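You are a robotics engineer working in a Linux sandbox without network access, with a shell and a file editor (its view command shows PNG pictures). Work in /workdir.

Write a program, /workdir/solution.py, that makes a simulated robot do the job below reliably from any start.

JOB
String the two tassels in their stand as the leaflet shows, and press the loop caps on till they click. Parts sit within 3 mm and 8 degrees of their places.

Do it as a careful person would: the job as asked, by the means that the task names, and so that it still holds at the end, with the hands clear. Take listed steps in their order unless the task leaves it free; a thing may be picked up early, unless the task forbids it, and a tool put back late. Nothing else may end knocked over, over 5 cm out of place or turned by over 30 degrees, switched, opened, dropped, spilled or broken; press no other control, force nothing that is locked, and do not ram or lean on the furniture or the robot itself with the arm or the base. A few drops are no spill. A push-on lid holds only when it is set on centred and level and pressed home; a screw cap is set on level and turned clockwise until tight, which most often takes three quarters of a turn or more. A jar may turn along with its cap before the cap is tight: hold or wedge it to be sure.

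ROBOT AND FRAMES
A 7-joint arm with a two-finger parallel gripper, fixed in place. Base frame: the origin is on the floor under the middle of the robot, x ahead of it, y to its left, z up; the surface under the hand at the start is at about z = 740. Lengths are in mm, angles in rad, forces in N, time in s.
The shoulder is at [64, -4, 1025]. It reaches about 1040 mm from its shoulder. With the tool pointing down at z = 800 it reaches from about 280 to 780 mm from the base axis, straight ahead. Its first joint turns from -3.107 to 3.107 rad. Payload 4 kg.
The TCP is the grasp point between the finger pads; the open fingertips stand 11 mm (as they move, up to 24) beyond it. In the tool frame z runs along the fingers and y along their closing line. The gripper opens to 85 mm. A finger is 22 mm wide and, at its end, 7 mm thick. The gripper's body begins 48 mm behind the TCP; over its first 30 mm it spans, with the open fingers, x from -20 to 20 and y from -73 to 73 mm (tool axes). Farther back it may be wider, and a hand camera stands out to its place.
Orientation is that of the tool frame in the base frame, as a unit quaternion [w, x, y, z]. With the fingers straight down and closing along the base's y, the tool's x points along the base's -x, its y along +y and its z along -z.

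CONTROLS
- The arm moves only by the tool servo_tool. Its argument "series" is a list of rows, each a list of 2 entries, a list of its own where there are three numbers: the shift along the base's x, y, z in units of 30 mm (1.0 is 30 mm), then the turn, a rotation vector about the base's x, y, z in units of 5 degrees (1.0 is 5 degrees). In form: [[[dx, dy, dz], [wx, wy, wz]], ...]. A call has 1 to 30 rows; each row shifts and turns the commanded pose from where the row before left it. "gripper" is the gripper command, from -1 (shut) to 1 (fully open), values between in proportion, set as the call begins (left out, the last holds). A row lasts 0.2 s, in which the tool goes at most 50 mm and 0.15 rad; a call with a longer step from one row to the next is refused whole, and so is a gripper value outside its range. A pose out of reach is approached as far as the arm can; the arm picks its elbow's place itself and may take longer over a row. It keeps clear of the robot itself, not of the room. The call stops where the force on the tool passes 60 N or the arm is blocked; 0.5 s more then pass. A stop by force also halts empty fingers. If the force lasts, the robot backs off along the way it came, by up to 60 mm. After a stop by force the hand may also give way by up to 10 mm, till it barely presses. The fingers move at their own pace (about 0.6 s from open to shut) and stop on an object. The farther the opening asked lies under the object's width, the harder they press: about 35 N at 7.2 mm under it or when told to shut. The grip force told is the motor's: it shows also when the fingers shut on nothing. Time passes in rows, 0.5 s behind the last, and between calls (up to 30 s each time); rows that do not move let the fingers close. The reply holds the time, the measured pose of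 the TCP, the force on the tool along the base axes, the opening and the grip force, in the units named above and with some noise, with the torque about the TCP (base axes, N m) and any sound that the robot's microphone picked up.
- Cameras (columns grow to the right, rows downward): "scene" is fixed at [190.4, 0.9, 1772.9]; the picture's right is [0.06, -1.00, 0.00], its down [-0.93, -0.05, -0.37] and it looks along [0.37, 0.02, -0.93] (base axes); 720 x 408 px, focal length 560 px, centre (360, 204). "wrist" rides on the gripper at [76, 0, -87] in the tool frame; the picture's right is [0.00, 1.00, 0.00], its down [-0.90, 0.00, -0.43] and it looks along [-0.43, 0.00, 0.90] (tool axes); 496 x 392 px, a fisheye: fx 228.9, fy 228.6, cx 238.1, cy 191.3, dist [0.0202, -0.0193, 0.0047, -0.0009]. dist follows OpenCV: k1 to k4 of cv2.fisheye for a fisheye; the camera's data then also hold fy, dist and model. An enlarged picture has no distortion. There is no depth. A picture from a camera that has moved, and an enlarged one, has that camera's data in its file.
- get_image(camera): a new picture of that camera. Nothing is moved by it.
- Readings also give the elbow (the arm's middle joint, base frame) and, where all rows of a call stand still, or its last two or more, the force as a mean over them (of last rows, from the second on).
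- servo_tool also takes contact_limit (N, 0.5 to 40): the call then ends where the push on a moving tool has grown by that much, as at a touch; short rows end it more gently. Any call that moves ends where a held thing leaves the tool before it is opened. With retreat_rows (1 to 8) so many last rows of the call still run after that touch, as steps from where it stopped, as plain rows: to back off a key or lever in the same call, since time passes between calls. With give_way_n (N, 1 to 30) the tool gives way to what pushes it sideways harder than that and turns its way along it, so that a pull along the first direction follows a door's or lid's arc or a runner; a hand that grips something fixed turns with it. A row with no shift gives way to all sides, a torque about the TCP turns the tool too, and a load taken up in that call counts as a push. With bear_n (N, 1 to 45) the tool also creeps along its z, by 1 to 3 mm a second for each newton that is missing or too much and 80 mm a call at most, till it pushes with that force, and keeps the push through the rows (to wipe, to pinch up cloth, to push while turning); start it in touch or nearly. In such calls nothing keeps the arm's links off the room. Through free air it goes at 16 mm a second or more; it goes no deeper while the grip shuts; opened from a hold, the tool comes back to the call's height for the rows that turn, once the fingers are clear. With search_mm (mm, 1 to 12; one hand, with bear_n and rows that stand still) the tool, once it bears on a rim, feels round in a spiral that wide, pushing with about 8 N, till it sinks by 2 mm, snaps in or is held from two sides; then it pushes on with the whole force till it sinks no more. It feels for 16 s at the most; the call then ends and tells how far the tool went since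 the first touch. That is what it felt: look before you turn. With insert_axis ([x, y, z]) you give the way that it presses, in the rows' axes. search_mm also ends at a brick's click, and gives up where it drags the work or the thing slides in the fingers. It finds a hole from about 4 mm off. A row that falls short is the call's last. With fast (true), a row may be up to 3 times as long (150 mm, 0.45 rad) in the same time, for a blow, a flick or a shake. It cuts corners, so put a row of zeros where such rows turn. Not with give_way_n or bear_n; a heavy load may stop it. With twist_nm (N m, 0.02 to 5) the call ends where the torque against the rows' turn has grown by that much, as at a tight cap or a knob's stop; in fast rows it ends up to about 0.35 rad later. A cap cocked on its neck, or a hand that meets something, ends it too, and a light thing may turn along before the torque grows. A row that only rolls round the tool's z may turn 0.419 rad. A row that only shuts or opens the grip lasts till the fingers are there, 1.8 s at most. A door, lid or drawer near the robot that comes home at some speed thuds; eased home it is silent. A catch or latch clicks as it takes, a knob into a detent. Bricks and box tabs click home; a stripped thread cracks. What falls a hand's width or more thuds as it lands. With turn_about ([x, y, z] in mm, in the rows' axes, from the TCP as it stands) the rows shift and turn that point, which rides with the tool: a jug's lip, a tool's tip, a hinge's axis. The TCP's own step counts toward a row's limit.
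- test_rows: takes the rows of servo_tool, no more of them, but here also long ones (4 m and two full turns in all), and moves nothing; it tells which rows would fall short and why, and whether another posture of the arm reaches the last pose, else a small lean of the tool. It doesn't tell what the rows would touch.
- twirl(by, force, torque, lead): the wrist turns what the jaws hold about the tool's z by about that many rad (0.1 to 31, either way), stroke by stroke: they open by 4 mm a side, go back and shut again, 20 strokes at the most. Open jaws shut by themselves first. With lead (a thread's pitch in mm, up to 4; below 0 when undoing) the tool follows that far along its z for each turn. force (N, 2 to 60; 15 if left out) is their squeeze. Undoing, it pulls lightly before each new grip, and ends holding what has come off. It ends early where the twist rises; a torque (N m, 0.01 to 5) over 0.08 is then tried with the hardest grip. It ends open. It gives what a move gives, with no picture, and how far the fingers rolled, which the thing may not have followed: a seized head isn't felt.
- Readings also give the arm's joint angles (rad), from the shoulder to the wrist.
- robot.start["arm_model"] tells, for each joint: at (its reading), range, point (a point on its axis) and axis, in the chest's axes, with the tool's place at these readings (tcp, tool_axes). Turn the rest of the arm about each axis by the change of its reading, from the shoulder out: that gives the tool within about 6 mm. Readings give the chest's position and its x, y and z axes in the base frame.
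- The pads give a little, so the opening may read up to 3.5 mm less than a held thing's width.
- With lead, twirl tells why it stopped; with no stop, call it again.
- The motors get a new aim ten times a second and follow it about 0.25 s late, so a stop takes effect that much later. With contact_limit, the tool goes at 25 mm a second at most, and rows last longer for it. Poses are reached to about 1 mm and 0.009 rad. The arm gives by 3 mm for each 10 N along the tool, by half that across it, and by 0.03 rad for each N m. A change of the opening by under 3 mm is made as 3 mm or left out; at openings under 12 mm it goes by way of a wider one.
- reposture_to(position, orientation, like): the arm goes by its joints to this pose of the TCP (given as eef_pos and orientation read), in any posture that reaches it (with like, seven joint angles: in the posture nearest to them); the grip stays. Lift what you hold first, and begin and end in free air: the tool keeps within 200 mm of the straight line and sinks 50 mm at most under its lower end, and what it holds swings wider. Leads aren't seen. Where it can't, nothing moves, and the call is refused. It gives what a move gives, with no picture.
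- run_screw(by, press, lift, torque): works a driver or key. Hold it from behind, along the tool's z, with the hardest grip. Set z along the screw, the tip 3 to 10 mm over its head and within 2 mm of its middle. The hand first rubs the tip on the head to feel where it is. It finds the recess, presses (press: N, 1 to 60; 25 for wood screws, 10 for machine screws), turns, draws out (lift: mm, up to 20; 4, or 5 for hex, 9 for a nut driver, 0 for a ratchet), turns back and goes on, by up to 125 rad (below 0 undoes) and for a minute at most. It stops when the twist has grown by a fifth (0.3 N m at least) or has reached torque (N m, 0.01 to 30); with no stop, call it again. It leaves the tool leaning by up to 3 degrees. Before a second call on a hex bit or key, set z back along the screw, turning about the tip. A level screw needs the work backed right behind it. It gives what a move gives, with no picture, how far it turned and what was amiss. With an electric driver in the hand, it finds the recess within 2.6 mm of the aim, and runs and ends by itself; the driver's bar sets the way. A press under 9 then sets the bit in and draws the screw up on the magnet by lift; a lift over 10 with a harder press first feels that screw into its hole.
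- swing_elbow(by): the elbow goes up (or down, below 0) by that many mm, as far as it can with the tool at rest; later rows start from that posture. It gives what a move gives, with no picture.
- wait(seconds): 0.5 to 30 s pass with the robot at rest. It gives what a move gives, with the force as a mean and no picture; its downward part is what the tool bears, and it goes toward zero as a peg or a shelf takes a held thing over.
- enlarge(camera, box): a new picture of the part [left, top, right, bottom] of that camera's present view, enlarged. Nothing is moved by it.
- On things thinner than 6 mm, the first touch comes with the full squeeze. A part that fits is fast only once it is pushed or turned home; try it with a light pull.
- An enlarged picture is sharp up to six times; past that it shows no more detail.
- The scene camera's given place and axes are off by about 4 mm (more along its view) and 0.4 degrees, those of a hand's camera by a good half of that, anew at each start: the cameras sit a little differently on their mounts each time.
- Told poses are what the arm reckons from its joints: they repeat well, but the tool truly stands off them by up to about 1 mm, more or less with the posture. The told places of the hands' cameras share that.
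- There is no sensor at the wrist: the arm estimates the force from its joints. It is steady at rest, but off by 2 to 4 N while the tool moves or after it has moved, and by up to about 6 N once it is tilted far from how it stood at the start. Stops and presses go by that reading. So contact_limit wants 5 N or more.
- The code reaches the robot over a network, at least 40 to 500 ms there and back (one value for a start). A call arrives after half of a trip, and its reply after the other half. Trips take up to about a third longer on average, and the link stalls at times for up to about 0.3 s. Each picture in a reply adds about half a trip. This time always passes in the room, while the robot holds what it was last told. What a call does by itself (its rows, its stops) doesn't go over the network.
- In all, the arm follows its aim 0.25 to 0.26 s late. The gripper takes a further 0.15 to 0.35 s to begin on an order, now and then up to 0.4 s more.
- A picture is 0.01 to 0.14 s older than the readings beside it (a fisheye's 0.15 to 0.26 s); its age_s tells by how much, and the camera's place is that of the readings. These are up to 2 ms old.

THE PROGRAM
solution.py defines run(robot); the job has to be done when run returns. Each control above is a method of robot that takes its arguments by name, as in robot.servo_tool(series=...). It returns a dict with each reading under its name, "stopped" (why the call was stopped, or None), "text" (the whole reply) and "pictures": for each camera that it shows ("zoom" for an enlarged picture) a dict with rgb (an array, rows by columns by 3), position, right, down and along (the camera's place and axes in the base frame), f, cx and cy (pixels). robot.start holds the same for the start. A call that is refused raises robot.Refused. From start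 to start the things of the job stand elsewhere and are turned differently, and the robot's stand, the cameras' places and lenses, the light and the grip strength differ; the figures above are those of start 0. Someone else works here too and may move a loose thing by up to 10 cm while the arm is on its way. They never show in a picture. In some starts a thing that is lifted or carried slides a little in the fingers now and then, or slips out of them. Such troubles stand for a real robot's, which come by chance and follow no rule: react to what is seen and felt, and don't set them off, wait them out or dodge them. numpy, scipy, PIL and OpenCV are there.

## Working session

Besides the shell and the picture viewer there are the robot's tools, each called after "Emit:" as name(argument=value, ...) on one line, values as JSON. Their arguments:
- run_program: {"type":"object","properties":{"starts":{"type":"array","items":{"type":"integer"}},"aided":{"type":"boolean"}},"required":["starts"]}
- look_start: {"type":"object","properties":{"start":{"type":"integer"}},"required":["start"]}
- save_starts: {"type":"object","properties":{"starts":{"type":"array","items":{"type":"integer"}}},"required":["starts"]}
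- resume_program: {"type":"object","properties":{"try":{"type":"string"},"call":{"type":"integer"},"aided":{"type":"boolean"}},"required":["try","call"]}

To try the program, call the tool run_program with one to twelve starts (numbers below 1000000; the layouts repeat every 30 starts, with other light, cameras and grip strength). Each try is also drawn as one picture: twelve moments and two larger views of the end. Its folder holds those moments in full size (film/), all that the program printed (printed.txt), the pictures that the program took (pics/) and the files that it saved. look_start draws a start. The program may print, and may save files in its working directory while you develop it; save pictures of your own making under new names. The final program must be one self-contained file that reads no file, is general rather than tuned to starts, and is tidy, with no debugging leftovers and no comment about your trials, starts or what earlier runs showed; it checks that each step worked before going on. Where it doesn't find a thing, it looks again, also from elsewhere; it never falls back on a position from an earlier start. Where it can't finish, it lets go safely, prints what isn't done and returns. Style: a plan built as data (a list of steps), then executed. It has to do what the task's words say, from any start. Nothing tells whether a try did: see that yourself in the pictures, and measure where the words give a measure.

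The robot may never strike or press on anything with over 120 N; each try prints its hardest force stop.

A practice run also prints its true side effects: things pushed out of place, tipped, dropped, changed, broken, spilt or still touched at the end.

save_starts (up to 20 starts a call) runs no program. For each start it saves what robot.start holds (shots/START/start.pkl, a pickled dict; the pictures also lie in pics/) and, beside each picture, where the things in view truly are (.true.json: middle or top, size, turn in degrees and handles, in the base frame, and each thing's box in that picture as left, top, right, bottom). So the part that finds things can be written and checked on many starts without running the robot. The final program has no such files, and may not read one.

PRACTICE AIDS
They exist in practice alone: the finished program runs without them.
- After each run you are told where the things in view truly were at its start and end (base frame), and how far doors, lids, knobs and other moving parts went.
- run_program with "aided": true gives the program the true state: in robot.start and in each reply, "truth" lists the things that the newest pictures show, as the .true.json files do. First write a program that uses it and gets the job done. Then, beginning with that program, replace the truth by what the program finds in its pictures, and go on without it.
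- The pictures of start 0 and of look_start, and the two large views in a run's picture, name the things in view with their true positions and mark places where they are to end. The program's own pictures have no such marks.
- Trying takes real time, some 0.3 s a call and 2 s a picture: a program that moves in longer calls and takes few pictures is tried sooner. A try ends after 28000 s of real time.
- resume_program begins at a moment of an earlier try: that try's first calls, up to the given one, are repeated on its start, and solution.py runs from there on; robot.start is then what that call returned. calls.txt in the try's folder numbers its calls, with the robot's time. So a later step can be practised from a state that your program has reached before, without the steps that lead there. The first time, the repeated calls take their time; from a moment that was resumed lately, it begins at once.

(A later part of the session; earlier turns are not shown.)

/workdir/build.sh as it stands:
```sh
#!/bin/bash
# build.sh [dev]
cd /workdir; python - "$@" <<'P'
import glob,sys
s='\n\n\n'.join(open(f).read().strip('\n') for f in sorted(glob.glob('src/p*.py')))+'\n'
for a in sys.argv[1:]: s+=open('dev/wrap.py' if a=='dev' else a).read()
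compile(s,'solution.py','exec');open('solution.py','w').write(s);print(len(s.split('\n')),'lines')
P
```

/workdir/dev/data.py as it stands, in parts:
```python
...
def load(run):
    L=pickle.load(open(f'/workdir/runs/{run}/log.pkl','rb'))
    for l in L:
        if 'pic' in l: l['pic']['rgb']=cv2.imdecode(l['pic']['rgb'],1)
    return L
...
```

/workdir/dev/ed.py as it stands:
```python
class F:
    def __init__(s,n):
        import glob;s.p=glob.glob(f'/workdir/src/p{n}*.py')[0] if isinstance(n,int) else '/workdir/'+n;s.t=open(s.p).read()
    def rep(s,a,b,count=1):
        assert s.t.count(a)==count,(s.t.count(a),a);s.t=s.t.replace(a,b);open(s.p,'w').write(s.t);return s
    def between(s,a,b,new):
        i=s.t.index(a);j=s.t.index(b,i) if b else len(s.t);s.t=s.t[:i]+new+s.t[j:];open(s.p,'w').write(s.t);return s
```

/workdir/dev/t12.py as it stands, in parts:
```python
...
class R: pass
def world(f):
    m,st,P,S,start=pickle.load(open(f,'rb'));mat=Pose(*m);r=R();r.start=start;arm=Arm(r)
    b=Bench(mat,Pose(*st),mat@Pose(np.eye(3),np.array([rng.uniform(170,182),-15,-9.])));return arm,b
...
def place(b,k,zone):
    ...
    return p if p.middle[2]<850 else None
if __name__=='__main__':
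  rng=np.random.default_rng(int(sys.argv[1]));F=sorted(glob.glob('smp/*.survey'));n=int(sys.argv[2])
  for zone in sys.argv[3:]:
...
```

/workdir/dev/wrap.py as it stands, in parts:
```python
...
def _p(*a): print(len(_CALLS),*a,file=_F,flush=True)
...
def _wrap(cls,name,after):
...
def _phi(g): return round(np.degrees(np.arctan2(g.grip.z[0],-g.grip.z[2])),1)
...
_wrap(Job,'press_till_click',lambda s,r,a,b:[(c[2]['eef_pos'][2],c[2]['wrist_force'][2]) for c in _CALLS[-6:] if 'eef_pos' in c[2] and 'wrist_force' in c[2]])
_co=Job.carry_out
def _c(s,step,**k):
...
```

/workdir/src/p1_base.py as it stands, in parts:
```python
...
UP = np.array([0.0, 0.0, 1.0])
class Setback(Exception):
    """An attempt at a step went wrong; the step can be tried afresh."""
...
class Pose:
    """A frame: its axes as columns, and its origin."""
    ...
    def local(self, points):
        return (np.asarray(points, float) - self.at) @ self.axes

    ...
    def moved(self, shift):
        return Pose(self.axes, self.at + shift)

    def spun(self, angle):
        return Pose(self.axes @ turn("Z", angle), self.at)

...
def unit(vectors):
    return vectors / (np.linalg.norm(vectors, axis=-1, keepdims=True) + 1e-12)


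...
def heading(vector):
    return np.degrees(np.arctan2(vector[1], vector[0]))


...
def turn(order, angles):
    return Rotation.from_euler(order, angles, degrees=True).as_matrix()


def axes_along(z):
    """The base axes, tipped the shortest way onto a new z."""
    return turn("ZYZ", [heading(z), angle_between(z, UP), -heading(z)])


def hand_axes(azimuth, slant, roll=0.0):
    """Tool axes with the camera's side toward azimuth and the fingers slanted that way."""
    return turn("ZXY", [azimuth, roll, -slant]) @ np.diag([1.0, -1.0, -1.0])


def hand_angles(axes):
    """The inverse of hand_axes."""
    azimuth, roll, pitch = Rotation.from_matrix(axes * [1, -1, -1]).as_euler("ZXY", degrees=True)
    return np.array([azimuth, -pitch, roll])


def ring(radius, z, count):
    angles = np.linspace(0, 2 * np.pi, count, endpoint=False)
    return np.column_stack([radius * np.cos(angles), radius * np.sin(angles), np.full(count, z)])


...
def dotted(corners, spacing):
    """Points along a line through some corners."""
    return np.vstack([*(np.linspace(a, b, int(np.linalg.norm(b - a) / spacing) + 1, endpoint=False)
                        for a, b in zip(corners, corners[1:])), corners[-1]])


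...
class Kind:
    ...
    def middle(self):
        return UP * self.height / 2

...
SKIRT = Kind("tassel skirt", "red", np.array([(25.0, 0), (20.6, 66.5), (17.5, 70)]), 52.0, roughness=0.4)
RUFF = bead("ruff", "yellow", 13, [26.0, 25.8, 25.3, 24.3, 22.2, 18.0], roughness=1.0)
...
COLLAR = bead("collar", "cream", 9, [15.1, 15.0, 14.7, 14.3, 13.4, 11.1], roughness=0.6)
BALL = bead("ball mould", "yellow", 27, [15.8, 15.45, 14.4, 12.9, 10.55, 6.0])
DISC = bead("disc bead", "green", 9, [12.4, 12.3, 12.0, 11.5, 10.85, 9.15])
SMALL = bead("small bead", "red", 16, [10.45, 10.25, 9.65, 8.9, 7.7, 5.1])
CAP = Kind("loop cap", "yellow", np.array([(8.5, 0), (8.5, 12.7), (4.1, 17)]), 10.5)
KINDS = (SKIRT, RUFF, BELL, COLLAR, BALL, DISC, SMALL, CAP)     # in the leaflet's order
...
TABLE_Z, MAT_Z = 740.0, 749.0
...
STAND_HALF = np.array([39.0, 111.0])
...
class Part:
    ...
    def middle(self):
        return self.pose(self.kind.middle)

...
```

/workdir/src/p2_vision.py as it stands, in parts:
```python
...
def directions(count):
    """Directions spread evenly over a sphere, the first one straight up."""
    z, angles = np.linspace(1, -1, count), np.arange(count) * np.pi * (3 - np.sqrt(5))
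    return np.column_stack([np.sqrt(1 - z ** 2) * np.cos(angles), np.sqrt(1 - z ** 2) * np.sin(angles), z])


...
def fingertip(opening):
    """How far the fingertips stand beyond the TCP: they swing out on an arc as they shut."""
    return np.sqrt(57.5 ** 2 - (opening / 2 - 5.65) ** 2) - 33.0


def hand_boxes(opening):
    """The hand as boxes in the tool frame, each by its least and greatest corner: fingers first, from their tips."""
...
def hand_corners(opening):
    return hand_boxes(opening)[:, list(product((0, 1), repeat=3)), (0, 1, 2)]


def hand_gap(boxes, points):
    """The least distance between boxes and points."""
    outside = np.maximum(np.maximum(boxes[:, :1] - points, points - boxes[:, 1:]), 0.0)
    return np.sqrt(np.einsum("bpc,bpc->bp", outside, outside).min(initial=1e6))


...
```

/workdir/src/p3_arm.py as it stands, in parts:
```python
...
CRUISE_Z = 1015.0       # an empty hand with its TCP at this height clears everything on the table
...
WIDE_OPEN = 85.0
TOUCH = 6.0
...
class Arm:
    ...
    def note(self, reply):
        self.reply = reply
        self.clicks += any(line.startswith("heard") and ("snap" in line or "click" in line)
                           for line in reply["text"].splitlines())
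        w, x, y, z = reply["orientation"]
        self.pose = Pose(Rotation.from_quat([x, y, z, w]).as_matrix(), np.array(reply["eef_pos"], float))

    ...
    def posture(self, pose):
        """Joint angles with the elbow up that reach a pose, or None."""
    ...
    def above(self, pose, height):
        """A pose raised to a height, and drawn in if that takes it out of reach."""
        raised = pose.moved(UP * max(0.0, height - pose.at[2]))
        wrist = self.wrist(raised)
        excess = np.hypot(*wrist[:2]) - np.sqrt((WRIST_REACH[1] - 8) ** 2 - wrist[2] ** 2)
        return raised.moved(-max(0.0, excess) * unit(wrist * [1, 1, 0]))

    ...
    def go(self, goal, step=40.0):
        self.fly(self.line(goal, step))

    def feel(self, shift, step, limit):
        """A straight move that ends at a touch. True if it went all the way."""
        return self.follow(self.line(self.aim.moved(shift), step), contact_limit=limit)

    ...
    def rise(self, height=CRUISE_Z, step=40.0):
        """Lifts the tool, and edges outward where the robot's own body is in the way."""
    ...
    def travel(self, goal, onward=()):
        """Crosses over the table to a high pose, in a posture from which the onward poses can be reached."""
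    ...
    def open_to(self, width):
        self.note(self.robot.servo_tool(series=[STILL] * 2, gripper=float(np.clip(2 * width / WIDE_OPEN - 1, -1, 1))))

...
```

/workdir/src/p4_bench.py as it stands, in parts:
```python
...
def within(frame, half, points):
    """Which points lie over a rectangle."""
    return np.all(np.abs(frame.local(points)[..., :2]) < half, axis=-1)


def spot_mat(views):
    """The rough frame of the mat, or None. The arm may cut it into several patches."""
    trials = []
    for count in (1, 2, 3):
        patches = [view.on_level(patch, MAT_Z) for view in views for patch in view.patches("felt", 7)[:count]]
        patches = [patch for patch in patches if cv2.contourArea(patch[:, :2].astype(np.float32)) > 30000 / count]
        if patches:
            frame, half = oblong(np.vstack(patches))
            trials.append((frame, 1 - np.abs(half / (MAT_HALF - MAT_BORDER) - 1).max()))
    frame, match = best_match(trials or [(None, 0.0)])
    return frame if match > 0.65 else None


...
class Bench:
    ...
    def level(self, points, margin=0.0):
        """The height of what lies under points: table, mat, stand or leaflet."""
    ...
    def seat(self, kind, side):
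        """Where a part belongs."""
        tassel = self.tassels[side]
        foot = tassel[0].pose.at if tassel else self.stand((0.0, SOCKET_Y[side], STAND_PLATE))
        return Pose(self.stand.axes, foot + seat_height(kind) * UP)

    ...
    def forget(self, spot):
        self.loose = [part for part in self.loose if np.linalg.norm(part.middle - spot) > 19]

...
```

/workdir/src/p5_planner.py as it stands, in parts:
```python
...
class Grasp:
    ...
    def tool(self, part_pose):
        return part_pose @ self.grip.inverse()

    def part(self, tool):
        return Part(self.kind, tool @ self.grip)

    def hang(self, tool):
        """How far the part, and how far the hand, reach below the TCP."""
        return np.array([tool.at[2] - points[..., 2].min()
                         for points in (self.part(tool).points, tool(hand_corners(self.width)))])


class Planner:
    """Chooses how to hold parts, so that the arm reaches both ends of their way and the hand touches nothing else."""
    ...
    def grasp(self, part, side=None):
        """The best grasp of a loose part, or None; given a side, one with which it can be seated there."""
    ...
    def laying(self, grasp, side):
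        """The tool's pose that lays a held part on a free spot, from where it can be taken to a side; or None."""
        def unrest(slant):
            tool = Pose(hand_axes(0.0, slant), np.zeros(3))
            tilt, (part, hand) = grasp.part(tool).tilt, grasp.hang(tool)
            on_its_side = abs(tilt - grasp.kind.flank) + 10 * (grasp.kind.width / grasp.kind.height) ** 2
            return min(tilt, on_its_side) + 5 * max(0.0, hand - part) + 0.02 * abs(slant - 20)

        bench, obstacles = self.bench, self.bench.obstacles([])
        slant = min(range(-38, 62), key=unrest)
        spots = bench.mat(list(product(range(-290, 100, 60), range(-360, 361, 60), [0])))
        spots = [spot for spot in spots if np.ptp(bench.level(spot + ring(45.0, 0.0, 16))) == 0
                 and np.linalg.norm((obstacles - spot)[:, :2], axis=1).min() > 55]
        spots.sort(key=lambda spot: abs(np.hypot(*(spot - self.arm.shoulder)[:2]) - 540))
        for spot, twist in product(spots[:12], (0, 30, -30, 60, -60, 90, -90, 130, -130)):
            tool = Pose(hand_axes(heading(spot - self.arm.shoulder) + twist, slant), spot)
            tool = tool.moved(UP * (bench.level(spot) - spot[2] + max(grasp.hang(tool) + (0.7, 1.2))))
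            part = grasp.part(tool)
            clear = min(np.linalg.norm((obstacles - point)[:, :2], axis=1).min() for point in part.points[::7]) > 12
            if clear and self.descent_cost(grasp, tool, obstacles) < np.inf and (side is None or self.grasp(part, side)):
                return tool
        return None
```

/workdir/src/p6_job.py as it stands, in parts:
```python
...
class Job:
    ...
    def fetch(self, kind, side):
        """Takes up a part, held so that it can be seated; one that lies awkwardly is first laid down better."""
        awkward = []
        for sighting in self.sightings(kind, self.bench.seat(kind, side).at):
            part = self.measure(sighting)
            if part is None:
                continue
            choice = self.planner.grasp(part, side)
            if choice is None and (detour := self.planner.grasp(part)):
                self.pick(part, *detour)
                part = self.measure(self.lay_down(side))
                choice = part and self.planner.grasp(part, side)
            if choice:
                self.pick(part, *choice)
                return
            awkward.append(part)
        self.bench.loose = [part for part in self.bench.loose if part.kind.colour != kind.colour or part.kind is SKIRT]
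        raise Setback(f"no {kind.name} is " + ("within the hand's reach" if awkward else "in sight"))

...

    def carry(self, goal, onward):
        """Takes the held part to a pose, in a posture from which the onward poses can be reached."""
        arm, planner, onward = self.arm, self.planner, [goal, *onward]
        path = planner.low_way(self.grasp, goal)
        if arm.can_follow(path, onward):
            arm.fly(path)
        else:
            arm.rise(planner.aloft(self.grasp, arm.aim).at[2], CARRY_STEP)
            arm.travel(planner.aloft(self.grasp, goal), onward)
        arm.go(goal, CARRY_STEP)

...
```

```bash
cd /workdir/dev; cat > t27.py <<'E'
import t12
from t12 import *
def cases(seed,zones,n):
    t12.rng=rng=np.random.default_rng(seed);F=sorted(glob.glob('smp/*.survey'))
    for zone in zones:
        for k in KINDS:
            if k is SKIRT and zone=='plate': continue
            c=0
            while c<n:
                arm,b=world(rng.choice(F));side=int(rng.integers(2));i=KINDS.index(k)
                for s in(0,1):
                    for kk in KINDS[:i+(s<side)]: b.tassels[s].append(Part(kk,b.seat(kk,s)))
                p=place(b,k,zone)
                if p is None: continue
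                b.note(p);c+=1;yield zone,k,Planner(arm,b),p,side
if __name__=='__main__':
    seed=int(sys.argv[1]);bad=[]
    for i,(zone,k,pl,p,side) in enumerate(cases(seed,['plate','beside','gutter','free'],4)):
        if not pl.grasp(p):
            b=pl.bench;bad.append(i)
            print(seed,i,zone,k.name,'stand',b.stand.local(p.middle).round(),'mat',b.mat.local(p.middle).round(),'base',p.middle.round(),'tilt',round(p.tilt),'head',round(heading(b.stand.axes.T@p.pose.z)),flush=True)
    pickle.dump(bad,open(f'bad{seed}.pkl','wb'))
E
(timeout 550 python t27.py 1 > /tmp/a.txt 2>&1 &  timeout 550 python t27.py 2 > /tmp/b.txt 2>&1; wait); cat /tmp/a.txt /tmp/b.txt
timeout 300 python - <<'E'
# where did real drops land?
import pickle,glob,numpy as np
np.set_printoptions(suppress=True,precision=0)
for f in sorted(glob.glob('../runs/0[12]*/log.pkl')):
    if int(f[8:11])<14: continue
    d=pickle.load(open(f,'rb'));C=d['calls'];st=None
    steps={l['call']:l['step'] for l in d['fits']}
    for i,(n,k,r) in enumerate(C):
        if not isinstance(r,dict):continue
        for t in r.get('truth',[]):
            if t['name']=='tassel stand':st=t
        if 'left the tool' in (r.get('stopped') or ''):
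            nx=[l for l in d['fits'] if l['call']>i and 'measure' in l['st']]
            a=np.radians(st['yaw']+90);R=np.array([[np.cos(a),np.sin(a)],[-np.sin(a),np.cos(a)]])*np.sign(np.cos(a))
            print(f[8:-8],nx[0]['step'][-14:] if nx else '', R@(np.array(r['eef_pos'])-st['centre'])[:2],int(r['eef_pos'][2]),end=' | ')
E
```

```text
1 0 plate ruff stand [-6.  2. 26.] mat [-89.   0.  27.] base [518. 137. 776.] tilt 0 head -157
1 6 plate bell mould stand [-8. -1. 39.] mat [-92.   0.  39.] base [515.  82. 788.] tilt 115 head -133
1 8 plate collar stand [  5. -17.  25.] mat [-79. -16.  24.] base [ 578. -182.  774.] tilt 0 head 117
1 9 plate collar stand [-20.   2.  24.] mat [-104.    4.   25.] base [ 504. -115.  774.] tilt 0 head -143
1 10 plate collar stand [-5.  9. 24.] mat [-88.  11.  25.] base [ 520. -107.  774.] tilt 0 head -143
1 13 plate ball mould stand [11. 10. 36.] mat [-72.   8.  36.] base [ 535. -107.  785.] tilt 90 head 33
1 14 plate ball mould stand [-15.   3.  36.] mat [-98.   3.  36.] base [ 559. -162.  785.] tilt 88 head -127
1 16 plate disc bead stand [21. 12. 25.] mat [-61.  13.  24.] base [ 545. -103.  774.] tilt 0 head 121
1 17 plate disc bead stand [-1.  2. 25.] mat [-84.   3.  24.] base [ 522. -114.  774.] tilt 0 head 121
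1 18 plate disc bead stand [ 8. -0. 25.] mat [-75.   0.  24.] base [530.  84. 774.] tilt 0 head -59
1 19 plate disc bead stand [-4.  7. 24.] mat [-88.   8.  24.] base [ 361. -445.  774.] tilt 0 head -116
1 20 plate small bead stand [-9. 22. 30.] mat [-93.  24.  30.] base [515. -94. 779.] tilt 90 head -164
1 21 plate small bead stand [32. -5. 31.] mat [-51.  -7.  31.] base [557. 130. 780.] tilt 75 head 139
1 22 plate small bead stand [-19.  -9.  28.] mat [-102.   -6.   28.] base [506.  76. 777.] tilt 0 head 82
1 23 plate small bead stand [ 24. -23.  30.] mat [-59. -24.  30.] base [ 548. -139.  779.] tilt 90 head 61
1 25 plate loop cap stand [ 4.  4. 28.] mat [-79.   7.  28.] base [529.  89. 777.] tilt 90 head -157
1 26 plate loop cap stand [-23.  13.  28.] mat [-106.   14.   28.] base [ 352. -427.  777.] tilt 90 head -30
1 27 plate loop cap stand [-16.  11.  32.] mat [-99.   9.  32.] base [509. 145. 781.] tilt 108 head 1
1 50 beside disc bead stand [ -19. -124.    4.] mat [-102. -122.    5.] base [ 506. -241.  754.] tilt 0 head -143
1 51 beside disc bead stand [51. 75.  5.] mat [-32.  76.   4.] base [575. 158. 754.] tilt 0 head -59
1 61 gutter tassel skirt stand [253. -60.  18.] mat [170. -60.  18.] base [ 777. -176.  767.] tilt 94 head 88
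1 62 gutter tassel skirt stand [254. -86.  32.] mat [170. -84.  32.] base [778.  -1. 781.] tilt 94 head -84
1 63 gutter tassel skirt stand [254.   5.  31.] mat [170.   7.  31.] base [ 542. -628.  780.] tilt 94 head -93
1 89 gutter loop cap stand [253.   5.   7.] mat [170.   2.   7.] base [778. 139. 756.] tilt 108 head -85
2 2 plate ruff stand [ 5.  6. 27.] mat [-78.   7.  26.] base [ 289. -478.  776.] tilt 0 head -85
2 4 plate bell mould stand [-19.   3.  34.] mat [-102.    1.   35.] base [505. 138. 784.] tilt 180 head 23
2 8 plate collar stand [-23.   1.  24.] mat [-106.    2.   24.] base [ 285. -450.  774.] tilt 0 head -85
2 10 plate collar stand [ 13. -11.  24.] mat [-70. -10.  25.] base [587.  74. 774.] tilt 0 head -134
2 11 plate collar stand [  8. -11.  24.] mat [-76. -10.  24.] base [ 357. -466.  774.] tilt 0 head -116
2 16 plate disc bead stand [11.  2. 24.] mat [-73.   5.  25.] base [535.  87. 774.] tilt 0 head 82
2 17 plate disc bead stand [21. 21. 24.] mat [-62.  22.  24.] base [ 304. -494.  774.] tilt 0 head -85
2 18 plate disc bead stand [23.  8. 24.] mat [-60.   8.  24.] base [596.  93. 774.] tilt 0 head -134
2 19 plate disc bead stand [-6. 14. 25.] mat [-89.  14.  24.] base [516.  98. 774.] tilt 0 head -59
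2 20 plate small bead stand [-21.  14.  28.] mat [-104.   15.   28.] base [ 355. -428.  777.] tilt 0 head -116
2 21 plate small bead stand [12. 12. 31.] mat [-71.  14.  31.] base [535.  96. 780.] tilt 62 head 168
2 22 plate small bead stand [ 1. -6. 28.] mat [-83.  -5.  28.] base [ 356. -458.  777.] tilt 0 head -116
2 23 plate small bead stand [ 12. -20.  30.] mat [-71. -19.  30.] base [ 354. -475.  779.] tilt 90 head -172
2 24 plate loop cap stand [25. -3. 28.] mat [-58.   0.  28.] base [550.  82. 777.] tilt 90 head 19
2 26 plate loop cap stand [21. 12. 28.] mat [-62.  15.  28.] base [546.  -3. 777.] tilt 90 head -117
2 49 beside disc bead stand [52. -8.  5.] mat [-31.  -7.   4.] base [ 575. -124.  754.] tilt 0 head 121
2 50 beside disc bead stand [   9. -124.    5.] mat [ -75. -123.    4.] base [ 582. -289.  754.] tilt 0 head 117
2 58 beside loop cap stand [51. 79.  8.] mat [-32.  80.   8.] base [573. 164. 757.] tilt 90 head 57
2 59 beside loop cap stand [ 51. -84.   8.] mat [-32. -86.   9.] base [575.  51. 757.] tilt 90 head 54
2 60 gutter tassel skirt stand [ 253. -202.   22.] mat [ 170. -199.   22.] base [ 778. -216.  771.] tilt 94 head -88
2 61 gutter tassel skirt stand [254.  82.  31.] mat [170.  82.  31.] base [777. -34. 780.] tilt 94 head -84
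2 81 gutter disc bead stand [253. -11.   2.] mat [170. -10.   2.] base [ 776. -126.  751.] tilt 50 head -180
2 88 gutter loop cap stand [253. 166.  -1.] mat [170. 167.  -1.] base [775. 251. 748.] tilt 90 head 106
2 90 gutter loop cap stand [253. 121.   3.] mat [170. 121.   3.] base [775. 205. 752.] tilt 108 head -84
2 91 gutter loop cap stand [253. -39.   5.] mat [170. -38.   5.] base [ 244. -726.  754.] tilt 90 head 85Traceback (most recent call last):
  File "<stdin>", line 14, in <module>
TypeError: 'NoneType' object is not subscriptable
```

```bash
cd /workdir/dev; timeout 400 python - <<'E'
import pickle,glob,numpy as np
np.set_printoptions(suppress=True,precision=0)
for f in sorted(glob.glob('../runs/0[12]*/log.pkl')):
    if int(f[8:11])<12: continue
    d=pickle.load(open(f,'rb'));C=d['calls']
    S=[l for l in d['fits'] if l['st'][-1]=='survey']
    if len(S)<2: continue
    ax,at=S[1]['out']
    for i,(n,k,r) in enumerate(C):
        if isinstance(r,dict) and 'left the tool' in (r.get('stopped') or ''):
            pv=[l for l in d['fits'] if l['call']<=i][-1]
            print(f[8:-8].replace('_start',':'),pv['step'][-10:], ((np.array(r['eef_pos'])-at)@ax).astype(int),end=' | ')
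E
```

```text
012:10 bell mould [-34 150 124] | 012:12 eft collar [-66 125 131] | 012:12  disc bead [151  42  91] | 012:12 oop cap on [ 134 -252  124] | 012:13 oop cap on [-49 305  80] | 013:12  disc bead [ 136 -172   91] | 014:13 eft socket [ 136 -162  108] | 014:31 oop cap on [ 37 141 191] | 014:5  left ruff [-170  223   68] | 015:32 eft collar [-46 119 195] | 015:36  disc bead [ -1  58 211] | 016:39 oop cap on [ 95 339  73] | 017:42 ght collar [ -27 -268   74] | 017:47 eft collar [162 122  53] | 017:47 eft collar [ 130 -192   91] | 017:48 ght socket [ 98 184 203] | 017:60  disc bead [ 59 162  52] | 017:60 small bead [ 76 142 172] | 017:61 eft collar [-29 158 103] | 017:61 ght collar [-56 137 108] | 017:61 ght collar [ -4 -62 226] | 021:64 oop cap on [ -5 173 191] | 021:64 oop cap on [ 55 162 167] | 021:65 eft socket [135 355 105] | 021:68 eft collar [ 77 179 124] | 021:69 oop cap on [132 -11  78] | 021:72  left ruff [-127 -202   69] | 021:72 bell mould [ 204 -292   71] | 021:72 ball mould [ -18 -158  116] | 022:77 eft socket [ 163 -110  108] | 022:77 ght socket [ 163 -115  107] | 022:77 ght collar [ 42 -93 215] | 022:77 oop cap on [-68 115 120] | 022:91 ght socket [113 279 107] | 022:91 bell mould [-47 123 186] | 022:91 bell mould [-26 299 268] | 022:94 ght collar [ 94 -86 199] | 022:94 ght collar [ 47  -4 240] | 022:94 ball mould [ -46 -135   79] | 
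```

```bash
cd /workdir/dev; python - <<'E'
from ed import F
F(5).rep("np.min(body[..., 2] - self.bench.level(body, 40)) < 8","np.min(body[..., 2] - self.bench.level(body, 40).clip(max=MAT_Z)) < 8")
E
cat > t28.py <<'E'
from t27 import *
seed=int(sys.argv[1]);bad=pickle.load(open(f'bad{seed}.pkl','rb'))
for i,(zone,k,pl,p,side) in enumerate(cases(seed,['plate','beside','gutter','free'],4)):
    if i in bad:
        g=pl.grasp(p);b=pl.bench
        if g: print(i,zone,k.name[:6],'ok',end=' | ');continue
        t=time.time();n=hasattr(pl,'nudge') and pl.nudge(p)
        print('\n',seed,i,zone,k.name,'stand',b.stand.local(p.middle).round(),'tilt',round(p.tilt),n and (hand_angles(b.stand.axes.T@n[0].axes).round(),(n[1]@b.stand.axes).round()),f'{time.time()-t:.1f}s',flush=True)
E
(timeout 550 python t28.py 1 > /tmp/a.txt 2>&1 &  timeout 550 python t28.py 2 > /tmp/b.txt 2>&1; wait); cat /tmp/a.txt /tmp/b.txt | grep .
```

```text
 1 0 plate ruff stand [-6.  2. 26.] tilt 0 False 0.0s
 1 6 plate bell mould stand [-8. -1. 39.] tilt 115 False 0.0s
 1 8 plate collar stand [  5. -17.  25.] tilt 0 False 0.0s
 1 9 plate collar stand [-20.   2.  24.] tilt 0 False 0.0s
 1 10 plate collar stand [-5.  9. 24.] tilt 0 False 0.0s
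 1 13 plate ball mould stand [11. 10. 36.] tilt 90 False 0.0s
 1 14 plate ball mould stand [-15.   3.  36.] tilt 88 False 0.0s
 1 16 plate disc bead stand [21. 12. 25.] tilt 0 False 0.0s
 1 17 plate disc bead stand [-1.  2. 25.] tilt 0 False 0.0s
 1 18 plate disc bead stand [ 8. -0. 25.] tilt 0 False 0.0s
 1 19 plate disc bead stand [-4.  7. 24.] tilt 0 False 0.0s
 1 20 plate small bead stand [-9. 22. 30.] tilt 90 False 0.0s
 1 21 plate small bead stand [32. -5. 31.] tilt 75 False 0.0s
 1 22 plate small bead stand [-19.  -9.  28.] tilt 0 False 0.0s
 1 23 plate small bead stand [ 24. -23.  30.] tilt 90 False 0.0s
 1 25 plate loop cap stand [ 4.  4. 28.] tilt 90 False 0.0s
 1 26 plate loop cap stand [-23.  13.  28.] tilt 90 False 0.0s
 1 27 plate loop cap stand [-16.  11.  32.] tilt 108 False 0.0s
 1 50 beside disc bead stand [ -19. -124.    4.] tilt 0 False 0.0s
 1 51 beside disc bead stand [51. 75.  5.] tilt 0 False 0.0s
 1 61 gutter tassel skirt stand [253. -60.  18.] tilt 94 False 0.0s
62 gutter tassel ok | 63 gutter tassel ok | 
 1 89 gutter loop cap stand [253.   5.   7.] tilt 108 False 0.0s
 2 2 plate ruff stand [ 5.  6. 27.] tilt 0 False 0.0s
 2 4 plate bell mould stand [-19.   3.  34.] tilt 180 False 0.0s
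8 plate collar ok | 
 2 10 plate collar stand [ 13. -11.  24.] tilt 0 False 0.0s
 2 11 plate collar stand [  8. -11.  24.] tilt 0 False 0.0s
 2 16 plate disc bead stand [11.  2. 24.] tilt 0 False 0.0s
 2 17 plate disc bead stand [21. 21. 24.] tilt 0 False 0.0s
 2 18 plate disc bead stand [23.  8. 24.] tilt 0 False 0.0s
 2 19 plate disc bead stand [-6. 14. 25.] tilt 0 False 0.0s
 2 20 plate small bead stand [-21.  14.  28.] tilt 0 False 0.0s
 2 21 plate small bead stand [12. 12. 31.] tilt 62 False 0.0s
 2 22 plate small bead stand [ 1. -6. 28.] tilt 0 False 0.0s
 2 23 plate small bead stand [ 12. -20.  30.] tilt 90 False 0.0s
 2 24 plate loop cap stand [25. -3. 28.] tilt 90 False 0.0s
 2 26 plate loop cap stand [21. 12. 28.] tilt 90 False 0.0s
49 beside disc b ok | 
 2 50 beside disc bead stand [   9. -124.    5.] tilt 0 False 0.0s
 2 58 beside loop cap stand [51. 79.  8.] tilt 90 False 0.0s
 2 59 beside loop cap stand [ 51. -84.   8.] tilt 90 False 0.0s
60 gutter tassel ok | 61 gutter tassel ok | 
 2 81 gutter disc bead stand [253. -11.   2.] tilt 50 False 0.0s
 2 88 gutter loop cap stand [253. 166.  -1.] tilt 90 False 0.0s
 2 90 gutter loop cap stand [253. 121.   3.] tilt 108 False 0.0s
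 2 91 gutter loop cap stand [253. -39.   5.] tilt 90 False 0.0s
```

```bash
cd /workdir/dev; cat >> ../src/p5_planner.py <<'E'
E
python - <<'E'
from ed import F
f=F(5);f.t=f.t.rstrip('\n')+'''

    def slides(self, part, obstacles):
        """Shifts by which a part can slide over the ground, first those that leave it most in the open."""
        bench, options = self.bench, []
        for way in ring(1.0, 0.0, 24) @ bench.stand.axes.T:
            for length in np.geomspace(12, 260, 14):
                points, spot = part.points + length * way, part.middle + length * way
                if np.any(bench.level(points, -1.5) > points[:, 2] + 3):
                    break
                room = clearance(obstacles, spot) * (-1 if within(bench.stand, STAND_HALF, spot) else 1)
                options.append((0.05 * length - min(room, 45), length * way))
                if room > 45:
                    break
        return [shift for _, shift in sorted(options, key=lambda option: option[0])]

    def nudge(self, part):
        """The way on which shut fingers push a hemmed-in part toward the open: high, behind it, at the end; or None."""
        arm, bench, obstacles = self.arm, self.bench, self.bench.obstacles([part])
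        boxes, corners = hand_boxes(0.0), hand_corners(0.0)

        def free(tool, boxes):
            near = obstacles[np.linalg.norm(obstacles - tool((0, 0, -150)), axis=1) < 230]
            return arm.posture(tool) is not None and hand_gap(boxes, tool.local(near)) > 2.5

        hands = [Pose(axes_along(-up), part.middle + fingertip(0.0) * up).spun(spin)
                 for up, spin in product(directions(200)[:60], range(0, 360, 30))]
        hands = sorted((hand for hand in hands if free(hand, boxes[4:])), key=arm.strain)
        for shift, hand in product(self.slides(part, obstacles), hands):
            way = unit(shift)
            if hand.z @ way < -0.1:
                continue
            behind = np.min(part.points @ way) - np.max(hand(corners[:4]) @ way) - 4
            stops = behind * way + dotted(np.array([0 * way, shift + 4 * way]), 12)
            swept = hand(corners) + stops[:, None, None]
            stops += UP * (np.max(bench.level(swept, 2) - swept[..., 2]) + 2)
            start, end = hand.moved(stops[0]), hand.moved(stops[-1])
            if (start(corners[:2])[..., 2].min() > part.middle[2] + 2
                    or start(corners[4:])[..., 2].min() < MAT_Z + 8 or not free(end, boxes)):
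                continue
            high = arm.above(start, CRUISE_Z + 30)
            if all(free(Pose(hand.axes, at), boxes) for at in dotted(np.array([end.at, start.at, high.at]), 15)):
                return high, start, end
        return None
'''
f.rep("""np.linalg.norm((obstacles - spot)[:, :2], axis=1).min() > 55""","clearance(obstacles, spot) > 55")
f.rep("min(np.linalg.norm((obstacles - point)[:, :2], axis=1).min() for point in part.points[::7]) > 12","min(clearance(obstacles, point) for point in part.points[::7]) > 12")
F(4).rep('''def spot_mat(views):''','''def clearance(points, spot):
    """How near to a spot some points come, seen from above."""
    return np.linalg.norm((points - spot)[:, :2], axis=1).min()


def spot_mat(views):''')
F('dev/t28.py').rep("(n[1]@b.stand.axes).round()","((n[2].at-n[1].at)@b.stand.axes).round()")
E
(timeout 570 python t28.py 1 > /tmp/a.txt 2>&1 &  timeout 570 python t28.py 2 > /tmp/b.txt 2>&1; wait); cat /tmp/a.txt /tmp/b.txt | grep . | sed 's/array//g; s/  */ /g'
```

```text
 1 0 plate ruff stand [-6. 2. 26.] tilt 0 (([-125., -15., 44.]), ([ 81., -22., 0.])) 0.5s
 1 6 plate bell mould stand [-8. -1. 39.] tilt 115 (([-104., 3., 24.]), ([ 72., -42., 0.])) 0.9s
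 1 8 plate collar stand [ 5. -17. 25.] tilt 0 (([-83., 15., 44.]), ([54., 0., 0.])) 0.5s
 1 9 plate collar stand [-20. 2. 24.] tilt 0 (([-101., -6., 15.]), ([ 52., -14., 0.])) 1.1s
 1 10 plate collar stand [-5. 9. 24.] tilt 0 (([ 91., 11., -40.]), ([54., -0., -0.])) 0.7s
 1 13 plate ball mould stand [11. 10. 36.] tilt 90 (([107., 7., -57.]), ([43., -0., -0.])) 0.8s
 1 14 plate ball mould stand [-15. 3. 36.] tilt 88 (([104., -7., -52.]), ([84., 0., 0.])) 1.1s
 1 16 plate disc bead stand [21. 12. 25.] tilt 0 (([ 85., 2., -34.]), ([25., 14., -0.])) 0.8s
 1 17 plate disc bead stand [-1. 2. 25.] tilt 0 (([ 85., 2., -34.]), ([46., 27., 0.])) 0.8s
 1 18 plate disc bead stand [ 8. -0. 25.] tilt 0 (([-95., -2., 34.]), ([ 46., -27., -0.])) 0.8s
 1 19 plate disc bead stand [-4. 7. 24.] tilt 0 (([-67., 4., 55.]), ([54., -0., 0.])) 1.0s
 1 20 plate small bead stand [-9. 22. 30.] tilt 90 (([-93., -15., 24.]), ([16., -0., 0.])) 1.0s
 1 21 plate small bead stand [32. -5. 31.] tilt 75 None 9.4s
 1 22 plate small bead stand [-19. -9. 28.] tilt 0 (([ 76., -3., -24.]), ([ 16., -16., 0.])) 1.3s
 1 23 plate small bead stand [ 24. -23. 30.] tilt 90 None 6.8s
 1 25 plate loop cap stand [ 4. 4. 28.] tilt 90 (([-95., -2., 34.]), ([ 46., -27., -0.])) 1.0s
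 1 26 plate loop cap stand [-23. 13. 28.] tilt 90 (([-67., 4., 55.]), ([67., -0., -0.])) 1.3s
 1 27 plate loop cap stand [-16. 11. 32.] tilt 108 (([-95., -2., 34.]), ([ 58., -33., 0.])) 1.4s
 1 50 beside disc bead stand [ -19. -124. 4.] tilt 0 (([-49., -21., 25.]), ([-67., -0., 0.])) 0.6s
 1 51 beside disc bead stand [51. 75. 5.] tilt 0 None 1.6s
 1 61 gutter tassel skirt stand [253. -60. 18.] tilt 94 (([-16., 24., -3.]), ([ -0., -209., -0.])) 0.2s
62 gutter tassel ok | 63 gutter tassel ok | 
 1 89 gutter loop cap stand [253. 5. 7.] tilt 108 (([ 86., -19., -35.]), ([ -43., -160., 0.])) 0.5s
 2 2 plate ruff stand [ 5. 6. 27.] tilt 0 (([ 96., -2., -36.]), ([84., -0., 0.])) 0.3s
 2 4 plate bell mould stand [-19. 3. 34.] tilt 180 (([-83., 15., 44.]), ([ 81., -22., 0.])) 1.1s
8 plate collar ok | 
 2 10 plate collar stand [ 13. -11. 24.] tilt 0 (([-95., -2., 34.]), ([43., -0., -0.])) 0.5s
 2 11 plate collar stand [ 8. -11. 24.] tilt 0 (([107., -15., -48.]), ([65., 17., 0.])) 0.5s
 2 16 plate disc bead stand [11. 2. 24.] tilt 0 (([-95., -2., 34.]), ([ 37., -22., 0.])) 0.8s
 2 17 plate disc bead stand [21. 21. 24.] tilt 0 None 2.4s
 2 18 plate disc bead stand [23. 8. 24.] tilt 0 None 3.6s
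 2 19 plate disc bead stand [-6. 14. 25.] tilt 0 (([ 68., -4., -55.]), ([19., 5., -0.])) 1.6s
 2 20 plate small bead stand [-21. 14. 28.] tilt 0 (([142., -15., -44.]), ([-66., 114., 0.])) 0.7s
 2 21 plate small bead stand [12. 12. 31.] tilt 62 (([-95., -2., 34.]), ([34., 9., -0.])) 0.7s
 2 22 plate small bead stand [ 1. -6. 28.] tilt 0 (([-73., 15., 48.]), ([54., 0., -0.])) 1.0s
 2 23 plate small bead stand [ 12. -20. 30.] tilt 90 (([-94., 3., 31.]), ([22., -6., 0.])) 0.7s
 2 24 plate loop cap stand [25. -3. 28.] tilt 90 (([-95., -2., 34.]), ([23., -0., 0.])) 1.0s
 2 26 plate loop cap stand [21. 12. 28.] tilt 90 (([ 85., 2., -34.]), ([25., 25., -0.])) 1.1s
49 beside disc b ok | 
 2 50 beside disc bead stand [ 9. -124. 5.] tilt 0 (([-78., -36., 27.]), ([84., -0., 0.])) 0.4s
 2 58 beside loop cap stand [51. 79. 8.] tilt 90 None 4.2s
 2 59 beside loop cap stand [ 51. -84. 8.] tilt 90 None 3.7s
60 gutter tassel ok | 61 gutter tassel ok | 
 2 81 gutter disc bead stand [253. -11. 2.] tilt 50 (([-27., 15., 24.]), ([ 0., 264., 0.])) 0.3s
 2 88 gutter loop cap stand [253. 166. -1.] tilt 90 (([ 3., 25., 14.]), ([-0., 84., 0.])) 0.3s
 2 90 gutter loop cap stand [253. 121. 3.] tilt 108 (([20., 16., -3.]), ([ 0., 132., -0.])) 0.3s
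 2 91 gutter loop cap stand [253. -39. 5.] tilt 90 (([ 1., 19., 5.]), ([ -0., -264., -0.])) 0.4s
```

```bash
cd /workdir/dev; python - <<'E'
from ed import F
F(5).between("        for shift, hand in product(self.slides","            swept =",'''        for shift, aside, hand in product(self.slides(part, obstacles), (0, 5, -5), hands):
            way = unit(shift)
            if hand.z @ way < -0.1:
                continue
            behind = np.min(part.points @ way) - np.max(hand(corners[:4]) @ way) - 4
            stops = behind * way + aside * np.cross(UP, way) + dotted(np.array([0 * way, shift + 4 * way]), 12)
''')
E
(timeout 570 python t28.py 1 > /tmp/a.txt 2>&1 &  timeout 570 python t28.py 2 > /tmp/b.txt 2>&1; wait); cat /tmp/a.txt /tmp/b.txt | grep . | sed 's/array//g; s/  */ /g' | grep -E 'None|beside|\[ ?(2[0-9]|3[0-9])\. '
cat > x3.py <<'E'


_lu=Job.line_up;_DONE=set()
_PUT={(RUFF,1):(-27,0,20),(COLLAR,0):(-22,0,20),(BALL,0):(-22,0,20),(DISC,0):(-20,0,20),(DISC,1):(-8,-130,0),(SMALL,0):(-18,4,20),(CAP,0):(-15,4,20)}
def _line_up(s,kind,side):
    if (kind,side) in _PUT and (kind,side) not in _DONE:
        if s.grasp is None: s.fetch(kind,side)
        _DONE.add((kind,side));x,y,z=_PUT[kind,side];b=s.bench;arm=s.arm;g=s.grasp
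        az=heading(b.stand.axes[:,0])+(90 if z==0 else 0)
        t=Pose(hand_axes(az,15 if z==0 else min(_phi(g),56)),np.zeros(3))
        t=t.moved(b.stand((x,y,z))-g.part(t).middle*[1,1,0]+UP*(max(g.hang(t)[0],22)+3))
        back=-45*(turn("Z",az)@(1,0,0))
        s.carry(t.moved(back+60*UP),[t]);arm.go(t.moved(back+5*UP),10);arm.feel(-back,5,8);arm.feel(-5*UP,3,8)
        arm.open_to(g.width+4);s.grasp=None;p=g.part(arm.pose);arm.feel(20*UP,5,10);arm.feel(back+20*UP,5,10);arm.rise();arm.open_to(WIDE_OPEN);b.note(p)
        _p('PUT',kind.name,b.stand.local(p.middle))
    return _lu(s,kind,side)
Job.line_up=_line_up
E
python - <<'E'
from ed import F
F(6).rep('''                choice = part and self.planner.grasp(part, side)
''','''                choice = part and self.planner.grasp(part, side)
            elif choice is None and (stroke := self.planner.nudge(part)):
                self.push(part, *stroke)
                raise Setback(f"the {kind.name} had to be pushed into the open")
''').rep('''    def carry(self, goal, onward):''','''    def push(self, part, high, start, end):
        arm = self.arm
        arm.open_to(0.0)
        arm.travel(high, [start, end])
        if arm.feel(start.at - arm.aim.at, 5, TOUCH + 2):
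            arm.feel(end.at - start.at, 4, TOUCH + 4)
            self.bench.forget(part.middle)
            self.bench.note(Part(part.kind, part.pose.moved(arm.aim.at - start.at)))
            arm.feel(start.at - arm.aim.at, 5, 3 * TOUCH)
        arm.go(high, 15)
        arm.open_to(WIDE_OPEN)

    def carry(self, goal, onward):''')
F('dev/wrap.py').rep("_co=Job.carry_out","""_wrap(Planner,'nudge',lambda s,r,a,b:r and f"at {s.bench.stand.local(a[0].middle)} hand {hand_angles(s.bench.stand.axes.T@r[0].axes)} by {(r[2].at-r[1].at)@s.bench.stand.axes} t {_S['t']:.1f}")
_co=Job.carry_out""")
E
cd ..; ./build.sh dev dev/x3.py
```

```text
 1 16 plate disc bead stand [21. 12. 25.] tilt 0 (([ 85., 2., -34.]), ([25., 14., -0.])) 1.2s
 1 21 plate small bead stand [32. -5. 31.] tilt 75 None 23.1s
 1 23 plate small bead stand [ 24. -23. 30.] tilt 90 None 18.4s
 1 50 beside disc bead stand [ -19. -124. 4.] tilt 0 (([-49., -21., 25.]), ([-67., -0., 0.])) 1.0s
 1 51 beside disc bead stand [51. 75. 5.] tilt 0 (([ -6., -16., 8.]), ([ 0., 84., 0.])) 0.8s
 2 17 plate disc bead stand [21. 21. 24.] tilt 0 None 5.1s
 2 18 plate disc bead stand [23. 8. 24.] tilt 0 None 8.5s
 2 24 plate loop cap stand [25. -3. 28.] tilt 90 (([-95., -2., 34.]), ([ 30., -17., 0.])) 1.5s
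 2 26 plate loop cap stand [21. 12. 28.] tilt 90 (([ 85., 2., -34.]), ([25., 25., -0.])) 2.0s
49 beside disc b ok | 
 2 50 beside disc bead stand [ 9. -124. 5.] tilt 0 (([-78., -36., 27.]), ([84., -0., 0.])) 0.6s
 2 58 beside loop cap stand [51. 79. 8.] tilt 90 (([ -6., -16., 8.]), ([-0., 84., -0.])) 1.2s
 2 59 beside loop cap stand [ 51. -84. 8.] tilt 90 (([ -6., -16., 8.]), ([ 0., 264., 0.])) 3.5s
1854 lines
```

Emit:
run_program(starts=[66,73,78], aided=true)

```text
start 66: the program ran to its end; ended at 2055 s after 1414 calls; force stops 0; side effects: none; picture: runs/025_start66/film.png
truly, at the start (base frame, mm): tassel skirt middle [652.0, 288.0, 841.0], turned 51.0 degrees; ruff middle [380.0, -294.0, 746.0], turned -76.0 degrees; bell mould middle [572.0, 196.0, 763.0], turned 3.0 degrees; collar middle [654.0, 31.0, 753.0], turned 26.0 degrees; ball mould middle [693.0, -157.0, 762.0], turned -157.0 degrees; disc bead middle [455.0, 75.0, 753.0], turned 156.0 degrees; small bead middle [622.0, 207.0, 757.0], turned 13.0 degrees; tassel skirt middle [707.0, -452.0, 841.0], turned 36.0 degrees; ruff middle [501.0, -470.0, 755.0], turned -45.0 degrees; bell mould middle [551.0, -345.0, 763.0], turned 51.0 degrees; collar middle [679.0, -327.0, 753.0], turned -156.0 degrees; ball mould middle [621.0, -270.0, 762.0], turned -30.0 degrees; disc bead middle [584.0, -492.0, 753.0], turned -118.0 degrees; small bead middle [418.0, -356.0, 748.0], turned 86.0 degrees; loop cap middle [584.0, 56.0, 757.0], turned -4.0 degrees; loop cap middle [715.0, -213.0, 757.0], turned -122.0 degrees
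truly, at the end (base frame, mm): tassel skirt middle [524.0, -50.0, 861.0], turned 71.0 degrees; ruff middle [524.0, -51.0, 847.0], turned -76.0 degrees; bell mould middle [525.0, -50.0, 868.0], turned -46.0 degrees; collar middle [524.0, -179.0, 887.0], turned 152.0 degrees; ball mould middle [524.0, -179.0, 905.0], turned 108.0 degrees; disc bead middle [525.0, -180.0, 923.0], turned -165.0 degrees; small bead middle [524.0, -180.0, 936.0], turned -15.0 degrees; tassel skirt middle [524.0, -180.0, 861.0], turned 98.0 degrees; ruff middle [524.0, -179.0, 847.0], turned -16.0 degrees; bell mould middle [524.0, -179.0, 868.0], turned 69.0 degrees; collar middle [525.0, -50.0, 887.0], turned -136.0 degrees; ball mould middle [524.0, -50.0, 905.0], turned -92.0 degrees; disc bead middle [525.0, -50.0, 923.0], turned 6.0 degrees; small bead middle [523.0, -50.0, 936.0], turned 127.0 degrees; loop cap middle [524.0, -180.0, 961.0], turned -90.0 degrees; loop cap middle [524.0, -50.0, 961.0], turned 90.0 degrees
string the right ruff: a move was cut short (out of reach)
string the left collar: a move was cut short (stopped in row 12: the held thing left the tool; the commanded pose is now the measured one)
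string the left ball mould: a move was cut short (stopped in row 5: the held thing left the tool; the commanded pose is now the measured one)
string the right ball mould: the ball mould caught on its way in
string the left disc bead: a move was cut short (stopped in row 3: the held thing left the tool; the commanded pose is now the measured one)
string the left disc bead: a move was cut short (out of reach)
string the left small bead: the small bead had to be pushed into the open
set the left loop cap on: the arm finds no way to a pose
set the left loop cap on: a move was cut short (stopped in row 8: the held thing left the tool; the commanded pose is now the measured one)
set the left loop cap on: a move was cut short (stopped in row 12: the held thing left the tool; the commanded pose is now the measured one)
set the left loop cap on: the loop cap had to be pushed into the open
set the left loop cap on: a move was cut short (stopped in row 11: the held thing left the tool; the commanded pose is now the measured one)
Both tassels are strung, and both caps have clicked.

start 73: the program ran to its end; ended at 1796 s after 1471 calls; force stops 0; side effects: none; picture: runs/025_start73/film.png
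truly, at the start (base frame, mm): tassel skirt middle [645.0, 496.0, 841.0], turned -48.0 degrees; ruff middle [664.0, 46.0, 755.0], turned -12.0 degrees; bell mould middle [678.0, 301.0, 763.0], turned -44.0 degrees; collar middle [491.0, 412.0, 753.0], turned 11.0 degrees; ball mould middle [678.0, 229.0, 762.0], turned -136.0 degrees; disc bead middle [491.0, 514.0, 753.0], turned -52.0 degrees; small bead middle [607.0, 272.0, 757.0], turned -76.0 degrees; tassel skirt middle [709.0, -148.0, 841.0], turned -41.0 degrees; ruff middle [619.0, -222.0, 755.0], turned -134.0 degrees; bell mould middle [542.0, -198.0, 763.0], turned -106.0 degrees; collar middle [374.0, -160.0, 744.0], turned 123.0 degrees; ball mould middle [481.0, -91.0, 762.0], turned -45.0 degrees; disc bead middle [619.0, -52.0, 753.0], turned 37.0 degrees; small bead middle [697.0, -234.0, 757.0], turned 3.0 degrees; loop cap middle [405.0, 326.0, 748.0], turned -78.0 degrees; loop cap middle [723.0, 7.0, 757.0], turned -157.0 degrees
truly, at the end (base frame, mm): tassel skirt middle [524.0, 18.0, 861.0], turned -33.0 degrees; ruff middle [525.0, 148.0, 847.0], turned 16.0 degrees; bell mould middle [525.0, 149.0, 868.0], turned -125.0 degrees; ball mould middle [523.0, 149.0, 905.0], turned -60.0 degrees; disc bead middle [524.0, 149.0, 923.0], turned -88.0 degrees; small bead middle [607.0, 272.0, 757.0], turned -76.0 degrees; tassel skirt middle [524.0, 149.0, 861.0], turned 33.0 degrees; ruff middle [524.0, 19.0, 847.0], turned -134.0 degrees; bell mould middle [524.0, 19.0, 868.0], turned -105.0 degrees; ball mould middle [524.0, 19.0, 905.0], turned -95.0 degrees; disc bead middle [544.0, 60.0, 773.0], turned -60.0 degrees; small bead middle [697.0, -234.0, 757.0], turned 3.0 degrees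; loop cap middle [405.0, 326.0, 748.0], turned -78.0 degrees; loop cap middle [723.0, 7.0, 757.0], turned -157.0 degrees
string the right ruff: the arm finds no way to a pose
string the left collar: a move was cut short (out of reach)
string the left ball mould: the arm finds no way to a pose
string the left disc bead: the disc bead had to be pushed into the open
string the right disc bead: no disc bead is within the hand's reach
string the right disc bead: no disc bead is within the hand's reach
string the right disc bead: no disc bead is within the hand's reach
string the right disc bead: no disc bead is within the hand's reach
string the right disc bead: no disc bead is within the hand's reach
string the right disc bead: no disc bead is within the hand's reach
string the right disc bead: no disc bead is within the hand's reach
string the right disc bead: no disc bead is within the hand's reach
string the right disc bead: no disc bead is within the hand's reach
string the right disc bead: no disc bead is within the hand's reach
Not done: string the right disc bead; string the left small bead; string the right small bead; set the left loop cap on; press the left loop cap on; set the right loop cap on; press the right loop cap on

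start 78: the program ran to its end; ended at 1252 s after 902 calls; force stops 0; side effects: none; picture: runs/025_start78/film.png
truly, at the start (base frame, mm): tassel skirt middle [634.0, 507.0, 841.0], turned -15.0 degrees; ruff middle [317.0, 288.0, 746.0], turned 30.0 degrees; bell mould middle [722.0, 358.0, 763.0], turned -163.0 degrees; collar middle [461.0, 237.0, 753.0], turned -100.0 degrees; ball mould middle [592.0, -61.0, 762.0], turned -51.0 degrees; disc bead middle [704.0, 474.0, 753.0], turned -3.0 degrees; small bead middle [716.0, 208.0, 757.0], turned -95.0 degrees; tassel skirt middle [715.0, -14.0, 841.0], turned -7.0 degrees; ruff middle [638.0, -127.0, 755.0], turned -20.0 degrees; bell mould middle [721.0, -196.0, 763.0], turned 105.0 degrees; collar middle [645.0, -258.0, 753.0], turned 146.0 degrees; ball mould middle [662.0, 221.0, 762.0], turned 85.0 degrees; disc bead middle [422.0, -115.0, 744.0], turned 34.0 degrees; small bead middle [666.0, -68.0, 757.0], turned -64.0 degrees; loop cap middle [477.0, 492.0, 757.0], turned -148.0 degrees; loop cap middle [714.0, 139.0, 757.0], turned -7.0 degrees
truly, at the end (base frame, mm): tassel skirt middle [523.0, 19.0, 861.0], turned 3.0 degrees; ruff middle [523.0, 148.0, 847.0], turned -58.0 degrees; bell mould middle [523.0, 148.0, 868.0], turned -173.0 degrees; collar middle [523.0, 149.0, 887.0], turned -86.0 degrees; ball mould middle [523.0, 20.0, 905.0], turned -132.0 degrees; disc bead middle [704.0, 474.0, 753.0], turned -3.0 degrees; small bead middle [716.0, 208.0, 757.0], turned -95.0 degrees; tassel skirt middle [523.0, 149.0, 861.0], turned 58.0 degrees; ruff middle [522.0, 19.0, 847.0], turned -69.0 degrees; bell mould middle [522.0, 19.0, 868.0], turned 147.0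 degrees; collar middle [524.0, 19.0, 887.0], turned 162.0 degrees; ball mould middle [524.0, 149.0, 905.0], turned 103.0 degrees; disc bead middle [522.0, 102.0, 773.0], turned -44.0 degrees; small bead middle [666.0, -68.0, 757.0], turned -64.0 degrees; loop cap middle [477.0, 492.0, 757.0], turned -148.0 degrees; loop cap middle [714.0, 139.0, 757.0], turned -7.0 degrees
string the right ruff: the arm finds no way to a pose
string the left collar: the arm finds no way to a pose
string the left ball mould: the arm finds no way to a pose
string the left disc bead: the disc bead is no longer where it was
string the left disc bead: the disc bead had to be pushed into the open
string the left disc bead: the disc bead had to be pushed into the open
string the left disc bead: the disc bead had to be pushed into the open
string the left disc bead: the disc bead had to be pushed into the open
string the left disc bead: the disc bead had to be pushed into the open
string the left disc bead: the disc bead had to be pushed into the open
string the left disc bead: the disc bead had to be pushed into the open
string the left disc bead: the disc bead had to be pushed into the open
string the left disc bead: the disc bead had to be pushed into the open
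Not done: string the left disc bead; string the right disc bead; string the left small bead; string the right small bead; set the left loop cap on; press the left loop cap on; set the right loop cap on; press the right loop cap on
```

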